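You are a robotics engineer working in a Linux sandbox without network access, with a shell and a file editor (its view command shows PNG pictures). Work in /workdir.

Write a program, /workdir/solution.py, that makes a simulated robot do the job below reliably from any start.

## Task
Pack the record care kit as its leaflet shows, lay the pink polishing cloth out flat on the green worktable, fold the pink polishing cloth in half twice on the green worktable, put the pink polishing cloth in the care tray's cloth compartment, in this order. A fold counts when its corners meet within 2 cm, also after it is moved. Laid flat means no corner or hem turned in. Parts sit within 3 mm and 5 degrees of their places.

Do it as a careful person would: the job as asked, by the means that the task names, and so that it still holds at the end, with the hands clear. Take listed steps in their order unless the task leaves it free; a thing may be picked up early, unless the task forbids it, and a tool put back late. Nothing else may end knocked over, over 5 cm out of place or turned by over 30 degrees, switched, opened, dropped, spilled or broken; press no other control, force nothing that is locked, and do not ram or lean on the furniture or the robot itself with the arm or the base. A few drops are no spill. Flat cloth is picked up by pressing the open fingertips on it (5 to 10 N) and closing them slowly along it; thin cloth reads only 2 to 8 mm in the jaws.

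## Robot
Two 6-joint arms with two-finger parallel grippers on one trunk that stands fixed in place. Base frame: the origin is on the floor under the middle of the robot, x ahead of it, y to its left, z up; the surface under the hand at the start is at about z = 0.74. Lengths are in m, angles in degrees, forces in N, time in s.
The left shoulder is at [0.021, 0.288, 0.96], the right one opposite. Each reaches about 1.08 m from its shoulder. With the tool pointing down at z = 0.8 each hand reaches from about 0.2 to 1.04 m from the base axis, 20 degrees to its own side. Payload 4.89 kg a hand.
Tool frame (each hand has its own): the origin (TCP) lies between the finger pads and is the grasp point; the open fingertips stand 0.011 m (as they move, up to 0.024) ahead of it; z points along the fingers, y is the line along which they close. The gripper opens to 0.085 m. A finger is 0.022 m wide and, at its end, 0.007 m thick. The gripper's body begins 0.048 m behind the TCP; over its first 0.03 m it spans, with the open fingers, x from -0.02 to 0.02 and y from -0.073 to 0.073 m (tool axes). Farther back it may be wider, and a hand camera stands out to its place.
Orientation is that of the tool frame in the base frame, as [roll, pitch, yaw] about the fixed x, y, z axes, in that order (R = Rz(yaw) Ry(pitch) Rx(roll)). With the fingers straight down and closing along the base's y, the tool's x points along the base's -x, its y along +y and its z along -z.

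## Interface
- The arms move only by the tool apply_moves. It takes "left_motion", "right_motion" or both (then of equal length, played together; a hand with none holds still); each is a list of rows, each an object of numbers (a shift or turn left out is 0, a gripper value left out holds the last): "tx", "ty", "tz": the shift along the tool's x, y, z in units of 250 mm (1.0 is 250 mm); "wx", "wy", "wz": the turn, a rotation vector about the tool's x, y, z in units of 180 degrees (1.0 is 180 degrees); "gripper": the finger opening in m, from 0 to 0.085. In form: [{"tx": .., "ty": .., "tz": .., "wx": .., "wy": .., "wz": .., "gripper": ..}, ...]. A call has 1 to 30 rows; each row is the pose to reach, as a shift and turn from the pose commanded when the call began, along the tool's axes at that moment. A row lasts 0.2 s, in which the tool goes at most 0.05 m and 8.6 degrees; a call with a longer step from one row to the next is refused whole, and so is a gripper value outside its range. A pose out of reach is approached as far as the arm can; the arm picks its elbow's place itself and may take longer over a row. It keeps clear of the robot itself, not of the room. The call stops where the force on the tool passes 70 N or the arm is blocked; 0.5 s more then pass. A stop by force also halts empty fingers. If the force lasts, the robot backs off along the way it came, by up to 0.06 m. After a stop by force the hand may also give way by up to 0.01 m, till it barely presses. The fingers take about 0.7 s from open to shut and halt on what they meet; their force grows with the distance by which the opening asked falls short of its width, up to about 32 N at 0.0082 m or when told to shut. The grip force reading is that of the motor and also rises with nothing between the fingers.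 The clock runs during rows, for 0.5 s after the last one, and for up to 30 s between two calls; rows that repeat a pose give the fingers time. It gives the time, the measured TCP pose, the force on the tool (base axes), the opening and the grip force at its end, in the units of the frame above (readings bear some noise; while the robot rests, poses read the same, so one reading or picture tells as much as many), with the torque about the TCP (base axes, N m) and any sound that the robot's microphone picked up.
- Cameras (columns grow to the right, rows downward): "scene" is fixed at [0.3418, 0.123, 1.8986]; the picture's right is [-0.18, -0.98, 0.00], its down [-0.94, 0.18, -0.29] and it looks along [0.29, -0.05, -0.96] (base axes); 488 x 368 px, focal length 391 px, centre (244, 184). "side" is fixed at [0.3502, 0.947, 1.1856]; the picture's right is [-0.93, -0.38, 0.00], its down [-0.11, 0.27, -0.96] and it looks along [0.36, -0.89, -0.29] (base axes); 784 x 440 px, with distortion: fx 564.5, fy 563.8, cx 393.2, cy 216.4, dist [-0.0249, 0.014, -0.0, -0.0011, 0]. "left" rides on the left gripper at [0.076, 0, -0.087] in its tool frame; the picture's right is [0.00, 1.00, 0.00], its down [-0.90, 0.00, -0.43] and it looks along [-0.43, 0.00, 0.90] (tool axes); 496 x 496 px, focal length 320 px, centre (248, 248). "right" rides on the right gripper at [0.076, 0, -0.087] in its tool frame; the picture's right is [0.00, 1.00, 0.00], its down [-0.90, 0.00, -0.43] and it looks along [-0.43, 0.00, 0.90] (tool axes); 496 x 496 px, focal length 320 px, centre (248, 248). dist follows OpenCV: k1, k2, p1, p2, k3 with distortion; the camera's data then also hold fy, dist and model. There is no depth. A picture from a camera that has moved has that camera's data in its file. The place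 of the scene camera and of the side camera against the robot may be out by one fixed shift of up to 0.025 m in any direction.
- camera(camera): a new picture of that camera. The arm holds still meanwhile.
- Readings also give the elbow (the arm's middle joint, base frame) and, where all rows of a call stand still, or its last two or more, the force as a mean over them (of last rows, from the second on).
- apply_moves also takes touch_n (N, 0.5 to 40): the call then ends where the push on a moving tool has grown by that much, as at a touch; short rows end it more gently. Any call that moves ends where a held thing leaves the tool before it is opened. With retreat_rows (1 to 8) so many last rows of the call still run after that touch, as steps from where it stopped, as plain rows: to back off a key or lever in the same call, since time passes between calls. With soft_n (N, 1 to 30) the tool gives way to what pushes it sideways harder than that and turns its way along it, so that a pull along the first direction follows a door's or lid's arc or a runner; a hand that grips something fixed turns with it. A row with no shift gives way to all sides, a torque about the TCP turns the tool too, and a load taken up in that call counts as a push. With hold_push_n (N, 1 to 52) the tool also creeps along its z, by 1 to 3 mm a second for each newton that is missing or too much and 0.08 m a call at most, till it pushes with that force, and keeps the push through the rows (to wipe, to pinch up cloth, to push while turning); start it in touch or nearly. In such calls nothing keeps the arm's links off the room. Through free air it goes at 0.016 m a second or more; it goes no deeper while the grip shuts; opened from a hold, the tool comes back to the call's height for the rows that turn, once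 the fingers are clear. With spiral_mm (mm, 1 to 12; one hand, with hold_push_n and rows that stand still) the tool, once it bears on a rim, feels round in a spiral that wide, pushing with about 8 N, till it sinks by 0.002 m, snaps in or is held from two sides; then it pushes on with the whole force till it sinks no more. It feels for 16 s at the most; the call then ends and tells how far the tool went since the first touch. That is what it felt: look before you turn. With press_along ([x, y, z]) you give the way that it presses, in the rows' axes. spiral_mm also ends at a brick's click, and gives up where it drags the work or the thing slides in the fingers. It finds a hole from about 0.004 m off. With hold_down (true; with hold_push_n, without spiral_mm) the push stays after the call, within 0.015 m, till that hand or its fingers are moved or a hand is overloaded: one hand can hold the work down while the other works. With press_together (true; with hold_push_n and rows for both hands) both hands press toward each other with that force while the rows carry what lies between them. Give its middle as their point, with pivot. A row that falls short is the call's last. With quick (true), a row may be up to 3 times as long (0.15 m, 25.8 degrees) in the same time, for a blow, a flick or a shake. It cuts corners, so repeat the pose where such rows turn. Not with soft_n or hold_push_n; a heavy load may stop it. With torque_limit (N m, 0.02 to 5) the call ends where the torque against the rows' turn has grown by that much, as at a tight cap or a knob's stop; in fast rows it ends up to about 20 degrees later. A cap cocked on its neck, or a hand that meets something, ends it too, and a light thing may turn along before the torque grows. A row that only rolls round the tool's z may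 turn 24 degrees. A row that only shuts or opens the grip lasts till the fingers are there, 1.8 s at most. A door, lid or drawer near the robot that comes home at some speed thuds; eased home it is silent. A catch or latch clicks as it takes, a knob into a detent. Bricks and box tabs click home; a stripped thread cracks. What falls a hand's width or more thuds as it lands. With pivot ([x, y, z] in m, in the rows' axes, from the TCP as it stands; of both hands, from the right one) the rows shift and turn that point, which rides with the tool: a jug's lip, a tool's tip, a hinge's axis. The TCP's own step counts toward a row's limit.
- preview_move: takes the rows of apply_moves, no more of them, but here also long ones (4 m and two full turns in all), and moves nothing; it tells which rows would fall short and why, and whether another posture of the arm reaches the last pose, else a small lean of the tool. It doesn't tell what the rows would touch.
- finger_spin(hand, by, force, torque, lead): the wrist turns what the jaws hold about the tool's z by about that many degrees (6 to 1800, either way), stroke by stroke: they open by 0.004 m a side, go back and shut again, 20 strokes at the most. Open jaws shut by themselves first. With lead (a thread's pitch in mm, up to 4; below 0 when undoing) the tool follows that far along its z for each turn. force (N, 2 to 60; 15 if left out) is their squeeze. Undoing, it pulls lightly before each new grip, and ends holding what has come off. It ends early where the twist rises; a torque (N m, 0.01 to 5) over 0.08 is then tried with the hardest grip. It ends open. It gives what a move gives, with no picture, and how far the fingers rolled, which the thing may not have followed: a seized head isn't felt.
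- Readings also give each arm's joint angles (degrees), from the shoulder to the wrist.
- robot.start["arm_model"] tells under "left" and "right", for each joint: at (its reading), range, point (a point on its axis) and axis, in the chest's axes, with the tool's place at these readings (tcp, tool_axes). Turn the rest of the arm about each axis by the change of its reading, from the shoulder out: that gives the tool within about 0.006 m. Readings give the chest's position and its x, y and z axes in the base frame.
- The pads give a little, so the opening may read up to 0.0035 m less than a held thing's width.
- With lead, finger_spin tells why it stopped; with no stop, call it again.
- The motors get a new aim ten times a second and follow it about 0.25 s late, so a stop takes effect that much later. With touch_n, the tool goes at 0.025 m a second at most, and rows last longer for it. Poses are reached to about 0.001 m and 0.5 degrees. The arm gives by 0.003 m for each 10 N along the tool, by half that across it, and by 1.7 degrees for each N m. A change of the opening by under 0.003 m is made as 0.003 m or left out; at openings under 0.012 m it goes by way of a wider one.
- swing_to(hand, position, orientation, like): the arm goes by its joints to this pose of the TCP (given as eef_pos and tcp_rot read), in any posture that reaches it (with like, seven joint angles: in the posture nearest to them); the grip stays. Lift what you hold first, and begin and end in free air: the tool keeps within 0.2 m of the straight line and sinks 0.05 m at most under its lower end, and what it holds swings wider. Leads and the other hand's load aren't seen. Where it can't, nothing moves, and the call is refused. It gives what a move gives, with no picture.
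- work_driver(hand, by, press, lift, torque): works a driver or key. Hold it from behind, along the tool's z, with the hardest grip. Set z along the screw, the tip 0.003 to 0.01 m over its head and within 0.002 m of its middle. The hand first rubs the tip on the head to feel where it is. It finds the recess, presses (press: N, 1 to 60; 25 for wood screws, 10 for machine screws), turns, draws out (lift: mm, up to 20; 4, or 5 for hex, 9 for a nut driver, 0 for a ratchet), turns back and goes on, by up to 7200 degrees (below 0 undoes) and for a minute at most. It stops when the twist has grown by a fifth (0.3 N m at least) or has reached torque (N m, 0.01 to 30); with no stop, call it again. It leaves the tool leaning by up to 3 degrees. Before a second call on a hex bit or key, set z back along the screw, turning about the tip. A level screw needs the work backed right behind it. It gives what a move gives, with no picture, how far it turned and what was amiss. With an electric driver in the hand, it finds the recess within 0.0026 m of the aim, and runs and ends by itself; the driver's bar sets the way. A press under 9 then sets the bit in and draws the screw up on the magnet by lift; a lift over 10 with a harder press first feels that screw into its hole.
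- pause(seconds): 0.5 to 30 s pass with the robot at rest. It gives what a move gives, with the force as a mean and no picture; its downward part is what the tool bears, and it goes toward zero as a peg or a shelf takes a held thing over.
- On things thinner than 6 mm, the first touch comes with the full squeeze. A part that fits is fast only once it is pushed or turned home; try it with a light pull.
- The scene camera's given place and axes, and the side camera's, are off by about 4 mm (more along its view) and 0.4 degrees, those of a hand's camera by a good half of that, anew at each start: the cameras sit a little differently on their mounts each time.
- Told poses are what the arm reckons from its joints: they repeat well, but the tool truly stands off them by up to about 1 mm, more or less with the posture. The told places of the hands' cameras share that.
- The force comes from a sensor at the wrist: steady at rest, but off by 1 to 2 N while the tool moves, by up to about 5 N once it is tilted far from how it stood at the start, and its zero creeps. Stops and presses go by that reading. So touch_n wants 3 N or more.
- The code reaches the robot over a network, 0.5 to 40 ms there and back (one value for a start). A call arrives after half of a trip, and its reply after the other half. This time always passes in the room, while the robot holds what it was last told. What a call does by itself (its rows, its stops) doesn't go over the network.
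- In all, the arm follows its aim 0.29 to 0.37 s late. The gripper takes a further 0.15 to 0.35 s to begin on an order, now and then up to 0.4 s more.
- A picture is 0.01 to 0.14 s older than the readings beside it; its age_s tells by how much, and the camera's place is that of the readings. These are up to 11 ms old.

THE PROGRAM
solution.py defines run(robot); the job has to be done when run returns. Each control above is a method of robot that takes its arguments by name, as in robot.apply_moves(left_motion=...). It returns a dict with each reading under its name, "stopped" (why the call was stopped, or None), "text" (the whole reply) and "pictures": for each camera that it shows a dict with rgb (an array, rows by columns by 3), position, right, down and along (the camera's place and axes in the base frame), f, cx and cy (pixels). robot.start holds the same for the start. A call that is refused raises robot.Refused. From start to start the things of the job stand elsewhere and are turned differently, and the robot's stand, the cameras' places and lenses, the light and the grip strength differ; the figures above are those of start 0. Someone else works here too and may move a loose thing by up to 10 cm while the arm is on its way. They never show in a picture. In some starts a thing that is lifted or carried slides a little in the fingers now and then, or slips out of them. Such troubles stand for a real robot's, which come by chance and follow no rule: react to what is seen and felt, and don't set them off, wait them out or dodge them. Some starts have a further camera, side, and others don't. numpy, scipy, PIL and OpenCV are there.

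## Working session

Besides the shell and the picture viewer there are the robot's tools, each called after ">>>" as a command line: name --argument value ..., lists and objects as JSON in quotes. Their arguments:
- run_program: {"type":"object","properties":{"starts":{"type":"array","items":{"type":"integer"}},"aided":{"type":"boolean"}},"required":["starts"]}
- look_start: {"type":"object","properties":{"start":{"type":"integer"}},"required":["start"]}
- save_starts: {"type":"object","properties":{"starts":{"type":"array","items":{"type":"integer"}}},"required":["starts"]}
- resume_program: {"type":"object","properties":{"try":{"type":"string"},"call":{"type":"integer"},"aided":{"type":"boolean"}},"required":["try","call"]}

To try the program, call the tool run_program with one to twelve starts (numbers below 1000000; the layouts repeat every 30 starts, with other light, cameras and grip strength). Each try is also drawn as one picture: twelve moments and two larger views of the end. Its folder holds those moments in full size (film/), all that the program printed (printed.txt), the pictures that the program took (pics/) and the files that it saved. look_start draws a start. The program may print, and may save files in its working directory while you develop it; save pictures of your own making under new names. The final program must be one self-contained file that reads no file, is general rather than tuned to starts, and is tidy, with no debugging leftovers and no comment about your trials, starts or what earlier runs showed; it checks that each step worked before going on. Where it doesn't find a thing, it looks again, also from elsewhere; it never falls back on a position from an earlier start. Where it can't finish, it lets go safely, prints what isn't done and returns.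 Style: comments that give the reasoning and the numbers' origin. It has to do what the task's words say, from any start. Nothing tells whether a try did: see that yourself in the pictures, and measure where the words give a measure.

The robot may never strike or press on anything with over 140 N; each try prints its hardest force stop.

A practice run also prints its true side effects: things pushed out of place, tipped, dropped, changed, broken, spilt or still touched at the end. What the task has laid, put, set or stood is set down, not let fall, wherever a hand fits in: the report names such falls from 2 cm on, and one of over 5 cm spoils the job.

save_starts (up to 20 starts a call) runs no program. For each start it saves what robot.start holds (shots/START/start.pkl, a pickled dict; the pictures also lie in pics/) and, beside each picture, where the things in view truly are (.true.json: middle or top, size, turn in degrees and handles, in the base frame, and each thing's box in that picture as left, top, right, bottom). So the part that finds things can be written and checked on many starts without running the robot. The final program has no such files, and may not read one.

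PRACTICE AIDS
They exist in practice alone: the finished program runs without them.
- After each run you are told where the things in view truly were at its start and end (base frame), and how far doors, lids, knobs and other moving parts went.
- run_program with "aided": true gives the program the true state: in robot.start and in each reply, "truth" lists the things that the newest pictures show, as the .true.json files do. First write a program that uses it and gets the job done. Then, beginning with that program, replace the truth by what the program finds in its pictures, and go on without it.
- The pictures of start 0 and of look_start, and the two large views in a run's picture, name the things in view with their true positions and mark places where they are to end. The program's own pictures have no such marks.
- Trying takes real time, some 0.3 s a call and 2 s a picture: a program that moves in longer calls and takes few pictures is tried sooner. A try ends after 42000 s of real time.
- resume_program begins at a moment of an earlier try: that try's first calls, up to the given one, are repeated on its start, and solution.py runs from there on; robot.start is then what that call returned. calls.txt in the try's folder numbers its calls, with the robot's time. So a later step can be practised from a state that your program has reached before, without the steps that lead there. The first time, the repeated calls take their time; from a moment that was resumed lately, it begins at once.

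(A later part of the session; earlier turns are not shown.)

```bash
cd /workdir; cat src/55_pack.py
```

```text
# ------------------------------------------------------------------------------------------------
# Packing
# ------------------------------------------------------------------------------------------------

SQUEEZE = 0.008                     # asking for this much under a part's width gives the full grip
RELEASE = 0.006                     # the jaws open by this much to let go between close neighbours
MOST_LEAN = 56.0                    # leaning further, the gripper's body would meet the table

# frame: the TCP's pose in the part's frame; aside: how far off centre the open jaws come down.
Grasp = collections.namedtuple("Grasp", "frame width aside merit")


def backed_off(frame, distance):
    return shifted(frame, -distance * frame[:3, 2])


def lean_of(rotation):
    """How far a tool's fingers point away from straight down."""
    return angle_between(rotation[:3, 2], -UP)


def standing_grasps(part):
    """From straight above, at the part's own grip.

    Higher up or off the middle only where room is short, and leaning only too near the robot's body.
    """
    sides = [(yaw, part.grip_width, 0.0) for yaw in range(0, 360, 15 if part.round else 180)]
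    if not part.round:
        sides += [(yaw, width, shift) for yaw in (0, 180) for width, shift in
                  ((part.grip_width, part.size[0] / 4), (part.grip_width, -part.size[0] / 4))]
        sides += [(yaw, part.size[0], 0.0) for yaw in (90, 270) if part.size[0] < 0.07]
    for (yaw, width, shift), (rise, lean) in itertools.product(sides, ((0, 0), (0.005, 0), (0.003, 16), (0.003, -16))):
        tips = pose([shift, 0, part.grip_height + rise], spin(UP, yaw) @ DOWN @ spin([0, 1, 0], lean))
        yield Grasp(backed_off(tips, fingertip(width)), width, 0.0,
                    -0.003 * ((rise > 0) + (shift != 0) + (width != part.grip_width)) - 0.02 * (lean != 0))


def tumbled_grasps(part, frame):
    """For a part that lies on its side or its top.

    Best is a hand that leans toward the part's top: a quarter turn about the closing line then stands
    the part up. Where there is no room for that, any grasp serves to move it to a free place.
    """
    axis, ground = frame[:3, 2], apply(frame, part.edge)[:, 2].min()
    if not part.round:
        lines = [line for line in frame[:3, :3].T if abs(line[2]) < 0.6]
    elif axis[2] < -0.7:
        lines = [frame[:3, :3] @ [*toward(yaw), 0] for yaw in range(0, 180, 30)]
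    else:
        lines = [unit(np.cross(UP, axis))]
    rolls = part.round and axis[2] >= -0.7
    for line, side, lean, share in itertools.product(lines, (1, -1), (54, 45, 20, 0, -20, -45),
                                                     (0.42, 0.22, 0.62, 0.88) if rolls else (0.5,)):
        along = spin(line, lean) @ unit(line * line[2] - UP)
        hand = pose(apply(frame, UP * share * part.height),
                    np.column_stack([np.cross(side * line, along), side * line, along]))
        rise = ground + 0.002 - apply(hand, hand_points(0.03)[:60, :] * [1, 0, 1])[:, 2].min()
        hand = backed_off(hand, max(rise, 0.0) / -along[2])
        skin = apply(inverse(hand) @ frame, part.skin)
        between = skin[(abs(skin[:, 0]) < 0.012) & (skin[:, 2] < 0.020)]
        if len(between) and np.ptp(between[:, 1]) < 0.075:
            grasp = inverse(frame) @ hand
            tilt = angle_between(next_attitude(frame[:3, :3], grasp)[:, 2], UP)
            merit = 1e-4 * (angle_between(axis, UP) - tilt) + 0.002 * hand[2, 0] - 0.004 * abs(share - 0.42)
            for aside in (0.0, 0.004, -0.004) if rolls else (0.0,):     # a cylinder rolls into the jaws
                yield Grasp(grasp, np.ptp(between[:, 1]), aside, merit - abs(aside))


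def next_attitude(rotation, grasp):
    """The most upright way in which a part that is held like that can be set down squarely."""
    options = []
    for face in np.vstack([np.eye(3), -np.eye(3)]):
        if abs(face[2]) < 0.5:      # on its side: the one that is most nearly up, the jaws staying level
            face = unit(face - grasp[:3, 1] * (face @ grasp[:3, 1]) + 1e-6 * UP)
        attitude = swing(rotation @ face, UP) @ rotation
        lean = lean_of(attitude @ grasp[:3, :3])
        options.append((lean > MOST_LEAN, round(-face[2]), lean, attitude))
    return min(options, key=lambda option: option[:3])[3]


class Packer:
    """Puts the parts in their pockets with the right hand."""

    def __init__(self, bench):
        self.bench, self.arms = bench, bench.arms
        self.part = None            # the part in the jaws,
        self.held = None            # its pose in the tool's frame,
        self.width = 0.0            # and its width between the pads
        self.missed = []            # tool poses in which a part could not be taken; others go before these

    def pack_all(self):
        bench, tries = self.bench, collections.Counter()
        while len(bench.packed) < len(KIT) or not self.all_seated():
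            part = next(part for part in KIT if part not in bench.packed)
            tries[part] += 1
            if tries[part] > 12:
                raise GiveUp(f"the {part.name} could not be packed")
            self.pack(part, tries[part])

    def all_seated(self):
        """A last look at the whole kit; what isn't seated counts as loose again."""
        bench = self.bench
        middle = apply(bench.tray, [FOAM_BAY[0], 0, 0])
        doubted = list(bench.packed)
        for offset in ([0.02, 0], [-0.03, 0.07], [0.07, -0.07]):
            view = bench.view_from("right", overlook(middle[:2] + offset, 0.27))
            bench.track_tray([view])
            doubted = [part for part in doubted if not bench.is_seated(part, [view])]
            if not doubted:
                return True
        for part in doubted:
            self.unpack(part)
        return False

    def unpack(self, part):
        self.bench.packed.remove(part)
        self.bench.loose[part] = self.bench.tray @ part.pocket

    def pack(self, part, attempt):
        """One go at a part. If anything is amiss it ends with the hand empty and up, for a new look."""
        if part not in self.bench.loose:
            self.bench.hunt(part)
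        view = self.look_over(part, attempt)
        if view is None or not self.pick(part, view):
            return
        if not self.insert() and self.holding():
            self.set_down()
        if self.part is not None:       # it has slipped out, and is searched for in the next go
            self.let_go(self.width + RELEASE)

    def look_over(self, part, attempt):
        """A view of the part from above and a little aside, from a new side in each attempt.

        None if the part has gone, or if it sits in its pocket after all.
        """
        bench = self.bench
        place = part.middle(bench.loose.pop(part))[:2]
        aside = 0.05 * toward(bearing(bench.tray[:2, 3] - place) + 100 * (attempt - 1))
        view = bench.view_from("right", overlook(place + aside, 0.29))
        bench.track_tray([view])
        if dist(place, apply(bench.tray, part.pocket[:3, 3])[:2]) < 0.01 and bench.is_seated(part, [view]):
            bench.packed.append(part)
            return None
        bench.loose.update(search_parts([part], [view], bench.tray, bench.places(), hints=[place]))
        bench.recheck([view])
        return view if part in bench.loose else None

    # Choosing the grasp

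    def seats(self, part, grasp, width):
        """Tool poses that have the part in its pocket and room to let go, best first, each with its merit."""
        bench, options = self.bench, []
        points = hand_points(round(width + RELEASE, 3))
        middle = apply(bench.tray, [FOAM_BAY[0], 0, 0])
        for yaw in range(0, 360, 15 if part.round else 180):
            frame = bench.tray @ part.pocket @ pose(np.zeros(3), spin(UP, yaw)) @ grasp
            if self.arms.wrist_allows("right", frame) and lean_of(frame) < 20:
                room = bench.clearance(apply(frame, points), part)
                merit = (min(room, 0.002)
                         - 0.004 * dist(apply(frame, CAMERA_IN_TOOL[:3, 3])[:2], middle[:2])   # a view of the tray
                         - 3e-6 * abs(self.arms.split("right", frame)[1])
                         - 0.002 * (not part.round and bool(part.marks) and yaw == 180))       # labels all one way
                if room > -0.0005:
                    options.append((merit, frame))
        return sorted(options, key=lambda option: -option[0])

    def in_reach(self, hand, stretch=1.0):
        """Whether the arm gets to this tool pose from above."""
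        return self.arms.wrist_allows("right", hand) and all(
            self.arms.stretch("right", frame) < stretch
            for frame in (hand, backed_off(hand, 0.05), at_height(backed_off(hand, 0.05), SAFE_Z)))

    def choose_grasp(self, part, frame):
        """The best grasp that has room and is within reach, and the opening to come down with."""
        bench, options = self.bench, []
        standing = angle_between(frame[:3, 2], UP) < 50
        ground = apply(frame, part.edge)[:, 2].min()
        for grasp in standing_grasps(part) if standing else tumbled_grasps(part, frame):
            hand = frame @ grasp.frame @ pose([0, grasp.aside, 0])
            if not self.in_reach(hand):
                continue
            misses = sum(dist(hand[:3, 3], other[:3, 3]) < 0.008 and abs(hand[:3, 1] @ other[:3, 1]) > 0.95
                         and hand[:3, 2] @ other[:3, 2] > 0.97 for other in self.missed)
            merit = grasp.merit - 4e-6 * abs(self.arms.split("right", hand)[1]) - 0.008 * misses
            if standing and not part.round:
                merit += max([seat[0] for seat in self.seats(part, grasp.frame, grasp.width)], default=-0.01)
            openings = []
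            for play in (0.016, 0.011, 0.006):
                opening = round(min(grasp.width + play, WIDE_OPEN), 3)
                points = apply(hand, hand_points(opening))
                # The way in counts too: the fingertips pass all points behind their last place.
                points = np.vstack([points] + [points[:240] - back * hand[:3, 2] for back in (0.015, 0.03)])
                room = bench.clearance(points, part)
                if points[:, 2].min() > ground + 0.0005 and room > -0.001:
                    openings.append((merit + min(room, play / 2) - 0.01 * (room < 0.001), opening))
            if openings:
                options.append((*max(openings), hand, grasp))
        for _, opening, hand, grasp in sorted(options, key=lambda option: -option[0]):
            if self.arms.can_reach(right=[at_height(hand, SAFE_Z), backed_off(hand, 0.04), hand]):
                return grasp, opening
        raise GiveUp(f"there is no room to take the {part.name}")

    # The moves

    def holding(self):
        """The pads give by up to 3.5 mm; empty, the jaws close by the whole squeeze."""
        left = "left the tool" in (self.arms.reply["stopped"] or "")
        return not left and self.arms.gap("right") > self.width - 0.0055

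    def let_go(self, opening):
        """Open and draw straight back, then up."""
        self.arms.set_grip(right=min(opening, WIDE_OPEN))
        self.part = None
        here = self.arms.aim["right"]
        back = backed_off(here, 0.04)
        self.arms.move(right=[backed_off(here, 0.015), back, at_height(back, max(SAFE_Z, back[2, 3] + 0.02))],
                       settle=1)

    def pick(self, part, far_view):
        """Take the part. False if the hand is still empty."""
        bench, arms = self.bench, self.arms
        for _ in range(3):
            frame = bench.loose[part]
            grasp, opening = self.choose_grasp(part, frame)
            # The last look is from just over the part, so that it can hardly have been moved since.
            proud = -apply(inverse(grasp.frame), part.edge)[:, 2].min() + fingertip(opening)
            hover = backed_off(frame @ grasp.frame, proud + 0.014)
            here = arms.aim["right"]
            level = max(SAFE_Z, hover[2, 3])
            arms.travel(grip={"right": opening},
                        right=[at_height(here, max(level, here[2, 3])), at_height(hover, level), hover])
            found = self.confirm(part, frame, far_view, bench.look("right"))
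            if found is None:
                return False
            if dist(found[:3, 3], frame[:3, 3]) < 0.012 and turn_between(found, frame) < 12:
                break
        else:
            return False
        hand = found @ grasp.frame @ pose([0, grasp.aside, 0])
        arms.move(right=backed_off(hand, proud + 0.005))
        arrived = arms.move(right=hand, step=0.01, options={"touch_n": 5})
        # A tumbled part's height is less sure, and it is only to be set down anew, so a shorter grasp does.
        if arrived or dist(arms.pose("right")[:3, 3], hand[:3, 3]) < (0.003 if found[2, 2] > 0.9 else 0.008):
            self.width = grasp.width
            arms.set_grip(right=self.width - SQUEEZE)
            if self.holding() and arms.gap("right") < self.width + 0.004:
                # The jaws centre the part between them; along the pads it stays where it was.
                miss = apply(inverse(arms.pose("right")), hand[:3, 3]) * [1, 0, 1]
                self.part, self.held = part, pose(miss) @ inverse(grasp.frame)
                del bench.loose[part]
                return True
        self.missed.append(hand)
        self.let_go(opening)
        return False

    def confirm(self, part, frame, far_view, view):
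        """The part's pose from both views; None if the near one doesn't show it there any more."""
        bench = self.bench
        _, alone = fit_at(part, part.middle(frame), [view], bench.tray)
        _, found = fit_part(part, [frame, alone], [far_view, view], grounds_at(frame[:3, 3], bench.tray))
        score, score_alone = (likeness(part, fit, [view])[0] for fit in (found, alone))
        if score < max(DOUBTFUL, score_alone - 0.4):
            bench.loose[part] = alone
            return None
        if part.round:
            found[:3, :3] = swing(frame[:3, 2], found[:3, 2]) @ frame[:3, :3]
        bench.loose[part] = found
        return found

    def carry(self, goal):
        """Take the part to over its goal, as low as it safely goes, as one does with what could drop."""
        arms, start = self.arms, self.arms.aim["right"]
        points = np.vstack([hand_points(round(self.width, 3))[::3], apply(self.held, self.part.edge[::2])])
        line = [start] + arms.line("right", start, goal, arms.rows_needed("right", start, goal, 0.035, 7.5))
        for foot in np.arange(TRAY_TOP + 0.02, 0.92, 0.005):
            way = [shifted(frame, UP * (foot - apply(frame, points)[:, 2].min())) for frame in line]
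            if (way[0][2, 3] > start[2, 3] - 0.02
                    and self.bench.clearance(np.vstack([apply(frame, points) for frame in way])) > 0.012):
                break
        first = at_height(start, min(way[0][2, 3], start[2, 3] + 0.01))
        return arms.move(right=[first, *way], settle=1) and self.holding()

    def look_at_held(self, view):
        """Bring the part's pose in the jaws up to date: it may have slid along the pads or turned on them."""
        part, hand = self.part, self.arms.pose("right")
        kept = refine(part, hand @ self.held, [view], (0, 1), (4, 3, 2))
        shifts = square_of_shifts(0.016, 0.002)[:, [0, 2, 1]] @ hand[:3, :3].T
        turned = [hand @ pose(np.zeros(3), spin([0, 1, 0], angle)) @ self.held for angle in range(-24, 25, 6)]
        fits = [refine(part, frame, [view], reaches=(4, 3, 2)) for _, frame in slide(part, turned, [view], shifts)[:3]]
        slid = max(fits, key=lambda frame: likeness(part, frame, [view])[0])
        if likeness(part, slid, [view])[0] > likeness(part, kept, [view])[0] + 0.25:
            self.held = inverse(hand) @ slid
        elif dist(kept[:3, 3], (hand @ self.held)[:3, 3]) < 0.002:
            self.held = inverse(hand) @ kept

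    def insert(self):
        """Put the held part in its pocket and let go. False if it is still held, or lost on the way."""
        bench, arms, part = self.bench, self.arms, self.part
        for _ in range(4):
            seats = self.seats(part, inverse(self.held), self.width)
            if not seats or not self.carry(seats[0][1]):
                return False
            home = inverse(bench.tray) @ seats[0][1] @ self.held
            view = bench.look("right")
            self.look_at_held(view)
            if not bench.track_tray([view], [(part, arms.pose("right") @ self.held)]):
                return False
            goal = bench.tray @ home @ inverse(self.held)
            if dist(goal[:2, 3], arms.aim["right"][:2, 3]) < 0.006 and turn_between(goal, arms.aim["right"]) < 5:
                break
        else:
            return False

        def standing_proud():
            return arms.pose("right")[2, 3] - goal[2, 3]

        way = [at_height(goal, arms.aim["right"][2, 3]), shifted(goal, UP * (POCKET_DEPTH + 0.004))]
        if not (arms.move(right=way, step=0.02) and self.holding()):
            return False
        arms.move(right=shifted(goal, -UP * 0.0005), step=0.0025, options={"touch_n": 4})
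        # A part that has entered only needs pushing on; feeling round would drag the light tray about.
        if 0.0015 < standing_proud() < POCKET_DEPTH - 0.0015 and self.holding():
            arms.move(right=at_height(arms.aim["right"], goal[2, 3] - 0.0005), step=0.002, options={"touch_n": 7})
        if standing_proud() > 0.003 and self.holding():
            arms.play({"right": [arms.aim["right"]] * 3}, hold_push_n=8, spiral_mm=4)
        if standing_proud() > 0.003 and self.holding():
            arms.move(right=shifted(arms.aim["right"], UP * 0.025), step=0.015)
            return False
        self.let_go(self.width + RELEASE)
        view = bench.look("right")
        bench.packed.append(part)
        bench.track_tray([view])
        if not bench.is_seated(part, [view]):
            self.unpack(part)
        return True

    def free_spots(self):
        """Flat, bare places for the held part, as (x, y, ground): near ones with room all round first."""
        here, part = self.arms.aim["right"][:2, 3], self.part
        plan, spots = Plan(here - 0.35, here + 0.35, 0.005), []
        reach = np.hypot(part.radius, part.height / 4)
        for name, ground in (("table", TABLE_Z), ("board", BOARD_Z)):
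            bare = np.any([seen & (odds > 0.5) for odds, seen in
                           (plan.straighten(view, view.odds(name), ground) for view in self.bench.wide_views)], 0)
            room = ndimage.distance_transform_edt(np.pad(bare, 1))[1:-1:3, 1:-1:3] * plan.cell - reach
            spots += [(dist(place, here) - 4 * min(free, 0.04), np.array([*place, ground]))
                      for place, free in zip(plan.points[::3, ::3][room > 0.008], room[room > 0.008])]
        return [spot for _, spot in sorted(spots, key=lambda spot: spot[0])]

    def can_be_stood_up(self, part, frame):
        """Whether a hand that leans toward the top of this lying part has reach and room."""
        top = unit(frame[:2, 2])
        hand = tool(part.middle(frame) + 0.005 * UP, bearing(top), MOST_LEAN * top)
        return self.in_reach(hand, 0.95) and self.bench.clearance(apply(hand, hand_points(0.05))) > 0.005

    def set_down(self):
        """Set the held part on a free place, as upright as the grasp allows, to be taken afresh."""
        bench, arms, part = self.bench, self.arms, self.part
        attitude = next_attitude((arms.aim["right"] @ self.held)[:3, :3], inverse(self.held))
        lying, yaws = abs(attitude[2, 2]) < 0.7, [0, 45, -45, 90, -90, 135, -135, 180]
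        if lying:       # a hand that leans toward the robot would meet its trunk, so the top should point away
            yaws.sort(key=lambda yaw: abs(wrap(bearing(attitude[:, 2]) + yaw)))
        opening = min(self.width + 0.015, WIDE_OPEN)
        points = np.vstack([hand_points(round(opening, 3)), apply(self.held, part.edge)])
        for picky, spot, yaw in itertools.product((lying, False), self.free_spots()[:600:3], yaws):
            frame = resting(part, spot, spin(UP, yaw) @ attitude, spot[2])
            goal = frame @ inverse(self.held)
            if (self.in_reach(goal) and (not picky or self.can_be_stood_up(part, frame))
                    and bench.clearance(apply(goal, points)) > 0.02
                    and arms.can_reach(right=[shifted(arms.aim["right"], UP * 0.05), shifted(goal, UP * 0.05), goal])):
                break
        else:
            raise GiveUp(f"there is no free place to set down the {part.name}")
        if self.carry(goal):
            arms.move(right=shifted(goal, UP * 0.016), step=0.02)
            arms.move(right=shifted(goal, -UP * 0.012), step=0.003, options={"touch_n": 3.5})
            self.let_go(opening)
            bench.loose[part] = frame
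```

```bash
cd /workdir; cmp solution.py dev/clean_085.py && echo same; wc -l src/*.py; cat src/64_flatten.py; cat src/90_run.py
```

```text
same
    95 src/00_head.py
   152 src/10_arms.py
    68 src/18_colour.py
   157 src/20_view.py
    36 src/25_kit.py
   125 src/30_shape.py
    30 src/32_parts.py
    32 src/40_fit.py
    95 src/42_tray.py
   185 src/44_search.py
   167 src/50_bench.py
   380 src/55_pack.py
   133 src/60_outline.py
   281 src/62_hands.py
   256 src/64_flatten.py
   185 src/66_fold.py
   121 src/68_stow.py
    37 src/90_run.py
  2535 total
# ------------------------------------------------------------------------------------------------
# Laying the cloth flat
# ------------------------------------------------------------------------------------------------

# A corner pinch's distance behind the tip, and its opening. Astride the corner, the fingers stand on the
# table and buckle up all that lies between them. On top of it, they gather the upper layer alone.
ASTRIDE, ON_TOP = (0.013, 0.060), (0.028, 0.046)
HANG_Z = TABLE_Z + 0.34             # from here the cloth hangs free, whichever points are held
HEM_APART = CLOTH_SIDE - 0.022      # the fingertips' distance with a hem just straight between them
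# The hands' heights and ways as they lay the spread cloth down, one pair a row. They start briskly, so that the
# lower corners swing back before they land and aren't run over; they end slowly, so that the cloth isn't thrown.
SWEEP = ((0.225, 0.085), (0.175, 0.165), (0.125, 0.215), (0.100, 0.242), (0.075, 0.266), (0.050, 0.287),
         (0.025, 0.304), (0.006, 0.317), (0.006, 0.330))
FLATTEN_ROUNDS = 36

# For each hand its pinches and its final yaw, and the way in which the hands move as they lay the cloth down.
Spread = collections.namedtuple("Spread", "pinches yaws way")


def lies_flat(cloth, share, creased):
    """Whether the outline has that share of the cloth's area and sides, like diagonals and four square corners.

    Ripples take up to 5 % off the area, a hem turned in by a finger's width 8 %. A corner turned in
    leaves two blunt ones and shortens a diagonal; hems that are rolled toward a corner make it pointed.
    So do the creases of earlier folds; with those, the corners' angles tell nothing.
    """
    square, quad = [corner.tip for corner in cloth.corners() if 60 < corner.angle < 110], cloth.quad()
    return (cloth.area > share * CLOTH_SIDE ** 2 and cloth.sides().min() > (share - 0.005) * CLOTH_SIDE
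            and np.ptp(dist(quad[:2], quad[2:])) < (1 - share) * CLOTH_SIDE + 0.001
            and (creased or all(any(dist(tip, point) < 0.008 for tip in square) for point in quad)))


class Flattener(ClothHands):
    """Opens the cloth by hanging it from two corners and dragging it down onto the table."""

    def __init__(self, bench):
        super().__init__(bench)
        self.rounds = iter(range(FLATTEN_ROUNDS))
        self.tried = []             # places where the hands have just been; other corners go before these
        self.untouched = True       # whether the cloth still lies as it was found
        self.stuck = False          # whether the last spreading opened the cloth no further

    @property
    def landing(self):
        """Where a corner is drawn to: the spot's corner nearest to the right arm."""
        return self.spot - [0.10, 0.09]

    def worth(self, corner):
        return corner.chance * 0.4 ** sum(dist(corner.tip, point) < 0.04 for point in self.tried)

    def facing(self, corner):
        return unit(self.landing - corner.tip) @ corner.out

    def pairs(self, cloth, corners):
        """Pairs of corners with their worth as the two ends of a hem, best first."""
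        rated = []
        for a, b in itertools.combinations(corners, 2):
            apart = dist(a.tip, b.tip) / CLOTH_SIDE
            # A hem in sight is no longer than the cloth's side; hung by a diagonal, the cloth stays doubled.
            fit = 0.04 if apart > 1.06 else apart ** 1.5 * (1.0 if cloth.between(a, b) < 1.07 * CLOTH_SIDE else 0.15)
            if apart > 0.35:
                rated.append((self.worth(a) * self.worth(b) * fit, a, b))
        return sorted(rated, key=lambda entry: -entry[0])

    def pinches_for(self, hand, corner, yaw):
        ways = (ON_TOP, ASTRIDE) if self.stuck and corner.angle > 75 else (ASTRIDE, ON_TOP)
        fingers = [corner.tip - 0.016 * corner.out + side * left_of(corner.out) for side in (-0.035, 0.035)]
        return self.pinches(hand, yaw, [(corner.tip - depth * corner.out, opening) for depth, opening in ways],
                            ground=max(map(self.ground_at, fingers)))

    def hanging(self, way, apart, yaws, z):
        """Both hands' poses over the end of the spot from which the cloth is laid that way."""
        middle = self.spot + 0.015 * AHEAD - way * (CLOTH_SIDE / 2 + 0.055)
        return {hand: self.reaching(hand, level(middle + SIDES[hand] * apart / 2, z), yaws[hand]) for hand in HANDS}

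    def plan_spread(self, cloth, **corners):
        """How to spread the cloth by these two corners, or None if the arms can't take them."""
        across = corners["left"].tip - corners["right"].tip
        apart, heading = np.linalg.norm(across), bearing(across)
        # The wrists meet unless the right hand is well beside the left arm, or far behind the left hand.
        beside = heading - bearing(corners["left"].tip - self.arms.axis["left"])
        if heading > 120 or apart < np.interp(beside, (25, 40, 65), (0.235, 0.20, 0.14), left=1):
            return None
        # The cloth stays on the side of the hem where it lies now, so that its corners aren't turned over.
        way = AHEAD * np.sign((cloth.points.mean(0) - corners["right"].tip) @ left_of(across))
        pinches, yaws = {}, {}
        for hand, side in SIDES.items():
            corner = corners[hand]
            turn = 90 - heading + wrap(bearing(way + side) - bearing(corner.out) - 90 + heading)
            for yaw in self.yaws_for(hand, corner.tip, bearing(-corner.out), self.spot + CLOTH_SIDE / 2 * side, turn):
                camera_between = toward(yaw) @ unit(across) * side[1] > 0.3
                if not pinches.get(hand) and (apart > 0.21 or not camera_between):
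                    pinches[hand], yaws[hand] = self.pinches_for(hand, corner, yaw), yaw + turn
            if not pinches.get(hand) or self.ground_at(corner.tip) > TABLE_Z:
                return None
        return Spread(pinches, yaws, way)

    def spread(self, pinches, yaws, way):
        """Lift two corners, draw them apart till the cloth is taut, and lay it down; tell whether that went well."""
        def apart():
            return dist(*map(self.tip, HANDS))

        taut_z, laid = TABLE_Z + CLOTH_SIDE + 0.03, False
        if not self.take(**pinches):
            self.tried += [pinches[hand][0].frame[:2, 3] for hand in HANDS if not self.holds(hand)]
        elif self.lift(HANDS, 0.12) and self.arms.move(**self.hanging(way, apart() - 0.01, yaws, HANG_Z)):
            taut = not self.arms.move(step=0.005, options={"touch_n": 3}, **self.hanging(way, HEM_APART, yaws, HANG_Z))
            laid = (self.holds(*HANDS) and self.arms.move(**self.hanging(way, apart() - 0.005 * taut, yaws, taut_z))
                    and self.drape(HANDS, way, SWEEP, step=0.13, turn=20.0, settle=1, options={"quick": True}))
        if laid:
            self.unpinch(HANDS, 0.050)
            self.place, self.tried = self.spot, [self.tip(hand)[:2] for hand in HANDS]
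        # If one hand has lost its corner on the way, the other lays the cloth out alone.
        holding = [hand for hand in HANDS if self.holds(hand)]
        if len(holding) == 1 and self.tip(holding[0])[2] > TABLE_Z + 0.05:
            self.let_go(OTHER[holding[0]])
            self.arms.move(**{OTHER[holding[0]]: at_height(self.arms.aim[OTHER[holding[0]]], SAFE_Z + 0.1)})
            self.aside(OTHER[holding[0]])
            self.draw(holding[0], self.yaw(holding[0]), hang=True)
        else:
            self.let_go(*HANDS)
        return laid

    def shortfall(self, cloth, way):
        """By how much ripples and rolls have shortened the middle line that runs that way."""
        out = cloth.axis(way)
        return CLOTH_SIDE - (cloth.edge(out) - cloth.edge(-out)) @ out

    def unroll(self, cloth, way):
        """Drag the cloth that way or the opposite one, by its sounder hem, so that the other trails and unrolls."""
        def soundness(out):
            chances = [corner.chance for corner in cloth.corners() if (corner.tip - cloth.middle) @ out > 0]
            return sum(sorted(chances)[-2:])

        out = max((way, -way), key=lambda out: soundness(out) + 0.1 * np.sign(out @ (self.spot - cloth.middle)))
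        self.smooth(cloth, out, 0.035 + np.clip(1.5 * self.shortfall(cloth, way), 0, 0.05))

    def fetch(self, cloth):
        """Drag an open cloth back to the spot."""
        out = cloth.axis(self.spot - cloth.middle)
        self.smooth(cloth, out, max((self.spot - cloth.middle) @ out, 0.03))

    def smooth(self, cloth, way, length=0.035):
        """Drag the cloth on under the open fingertips, by the middle of the hem that faces that way.

        A hem sags between the hands that hold its ends, and that leaves a ridge behind it.
        """
        out = cloth.axis(way)
        hem = cloth.edge(out) - 0.005 * out
        for hand in sorted(HANDS, key=lambda hand: abs(dist(hem, self.arms.axis[hand]) - 0.65)):
            ends = self.pinches(hand, wrap(bearing(out), 180), [(hem, WIDE_OPEN), (hem + length * out, WIDE_OPEN)])
            if ends and self.approach(**{hand: ends[0]}) and self.set_down(**{hand: ends[0]}):
                self.press([hand], LIGHT_PRESS)
                self.arms.move(step=0.007, options={"sprung": True},
                               **{hand: shifted(self.arms.aim[hand], level(length * out))})
                self.lift([hand], 0.03)
                return

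    def draw(self, hand, yaw, hang):
        """Bring the held corner to the landing with the rest trailing behind, low or after hanging it free."""
        start = self.spot + [0.12, 0.11 if hand == "left" else -0.02] if hang else self.tip(hand)[:2]
        way = unit(self.landing - start)
        path = [shifted(self.arms.aim[hand], 0.06 * UP), self.reaching(hand, level(start, HANG_Z), yaw)] if hang else []
        path += [self.reaching(hand, level(self.landing - back * way, TABLE_Z + z), yaw)
                 for back, z in ((0.03, 0.02), (0.0, 0.006))]
        if self.arms.move(step=0.035, **{hand: path}):
            self.place, self.tried = self.landing - 0.13 * way, [self.landing]
        else:
            self.tried.append(start)
        self.let_go(hand)

    def pull(self, corner):
        """Draw one corner to where the right hand has room for it; tell whether a hand could get at it.

        Dragged outward over the table, the cloth unrolls. A corner that faces elsewhere would be dragged
        over the heap, so then the cloth is hung up and laid down afresh.
        """
        away = self.landing - corner.tip
        hang = np.linalg.norm(away) < 0.08 or self.facing(corner) < -0.45 or self.ground_at(corner.tip) > TABLE_Z
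        turn = wrap(bearing(-AHEAD - LEFT if hang else away) - bearing(corner.out))
        for hand in HANDS:
            for yaw in self.yaws_for(hand, corner.tip, bearing(-corner.out), self.landing, turn):
                pinches = self.pinches_for(hand, corner, yaw)
                if not pinches:
                    continue
                if self.take(**{hand: pinches}):
                    self.draw(hand, yaw + turn, hang)
                else:
                    self.tried.append(corner.tip)
                    self.let_go(hand)
                return True
        return False

    def choose_spread(self, cloth, pulled):
        """The plan for the best pair of corners that the arms can take. After a pull any fair pair will do."""
        pairs = self.pairs(cloth, cloth.corners())
        plans = (self.plan_spread(cloth, left=left, right=right) for worth, a, b in pairs
                 if worth >= (0.15 if pulled else 0.4) * pairs[0][0] for left, right in ((a, b), (b, a)))
        return next(filter(None, plans), None)

    def pull_best(self, cloth):
        """Pull the most promising corner that a hand can get at, or else the middle of a side.

        A cloth that was let fall lies in pleats along the heap's length; drawn across them, it opens most.
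        """
        corners = sorted(cloth.corners(), key=lambda corner: -self.worth(corner) * (1.3 + self.facing(corner)))
        if self.untouched:
            corners, self.untouched = [cloth.prong(self.landing)] + corners, False
        blunt = [Corner(cloth.edge(out), out, 180, 0.0, 0.0) for out in (-AHEAD, LEFT, -LEFT, AHEAD)]
        if not any(map(self.pull, corners + blunt)):
            raise GiveUp("no hand gets at the cloth")

    def lay_flat(self, folded_before):
        """Work at the cloth till it lies flat, and return its outline."""
        share, misses, last, laid_toward, drags = 0.0, 0, None, None, []
        for round_number in self.rounds:
            cloth = self.see()
            # Much handling leaves creases that don't lie down again, so a little more is allowed for them.
            needed = np.interp(round_number, (7, 18, FLATTEN_ROUNDS), (0.955, 0.935, 0.925))
            if lies_flat(cloth, needed, folded_before and round_number > 14):
                return cloth
            before, share = share, cloth.area / CLOTH_SIDE ** 2
            self.stuck = not self.stuck and share < 1.1 * before < 0.7
            # Hands and fingers need 25 mm of bare table round a corner, so an open cloth is kept off the board.
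            crowding = self.spot[1] - CLOTH_SIDE / 2 - cloth.points[:, 1].min()
            if last == "spread" and share > 0.78:
                self.smooth(cloth, laid_toward)
                last, drags = "smooth", [AHEAD, LEFT]
                continue
            # Each pinch creases a corner and a drag does not, so drags are tried before another spreading.
            if drags and share > (0.88 if last == "pull" else 0.8):
                drags.sort(key=lambda way: self.shortfall(cloth, way))
                self.unroll(cloth, drags.pop())
                last = "smooth"
                continue
            if last != "shift" and share > 0.6 and 0.012 < crowding < 0.07:
                self.smooth(cloth, LEFT, crowding + 0.015)
                last = "shift"
                continue
            # A heap hides its hems, so it is drawn out first; so is a cloth that twice wouldn't be spread.
            pulled = last in ("pull", "shift")
            plan = self.choose_spread(cloth, pulled or share > 0.8) if misses < 2 and (pulled or share > 0.45) else None
            drags = []
            if plan is None and share > 0.8 and last != "shift":
                self.fetch(cloth)
                misses, last = 0, "shift"
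            elif plan is None:
                self.pull_best(cloth)
                misses, last, drags = 0, "pull", [AHEAD, LEFT]
            elif self.spread(*plan):
                misses, last, laid_toward = 0, "spread", plan.way
            else:
                misses, last = misses + 1, "miss"
        raise GiveUp("the cloth could not be laid flat")


# ------------------------------------------------------------------------------------------------
# The job
# ------------------------------------------------------------------------------------------------

def stand_clear(packer, folder):
    """Set down whatever is held, and take both hands up."""
    if packer.part is not None and packer.holding():
        try:
            packer.set_down()
        except GiveUp:
            # With no free place for it, the part goes down where the hand is.
            packer.arms.move(right=at_height(packer.arms.aim["right"], TABLE_Z), step=0.005, options={"touch_n": 4})
            packer.let_go(packer.width + RELEASE)
    holding = [hand for hand in HANDS if folder.holds(hand)]
    if holding and folder.bare is not None:
        folder.let_go(*holding)
    folder.rise()


def run(robot):
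    bench = Bench(robot)
    packer, folder = Packer(bench), Stower(bench)
    undone = ["packing the kit", "laying the cloth flat, folding it and stowing it"]
    try:
        bench.take_stock()
        packer.pack_all()
        undone.pop(0)
        folder.finish()
        undone = ["the last check of the kit"]
        packer.pack_all()
        print("The kit is packed, and the cloth lies folded twice in its compartment.")
    except (GiveUp, robot.Refused) as trouble:
        print(f"Stopped, because {trouble}. Not done: {'; '.join(undone)}.")
    try:
        stand_clear(packer, folder)
    except robot.Refused as trouble:
        print(f"The hands could not be taken clear: {trouble}")
```

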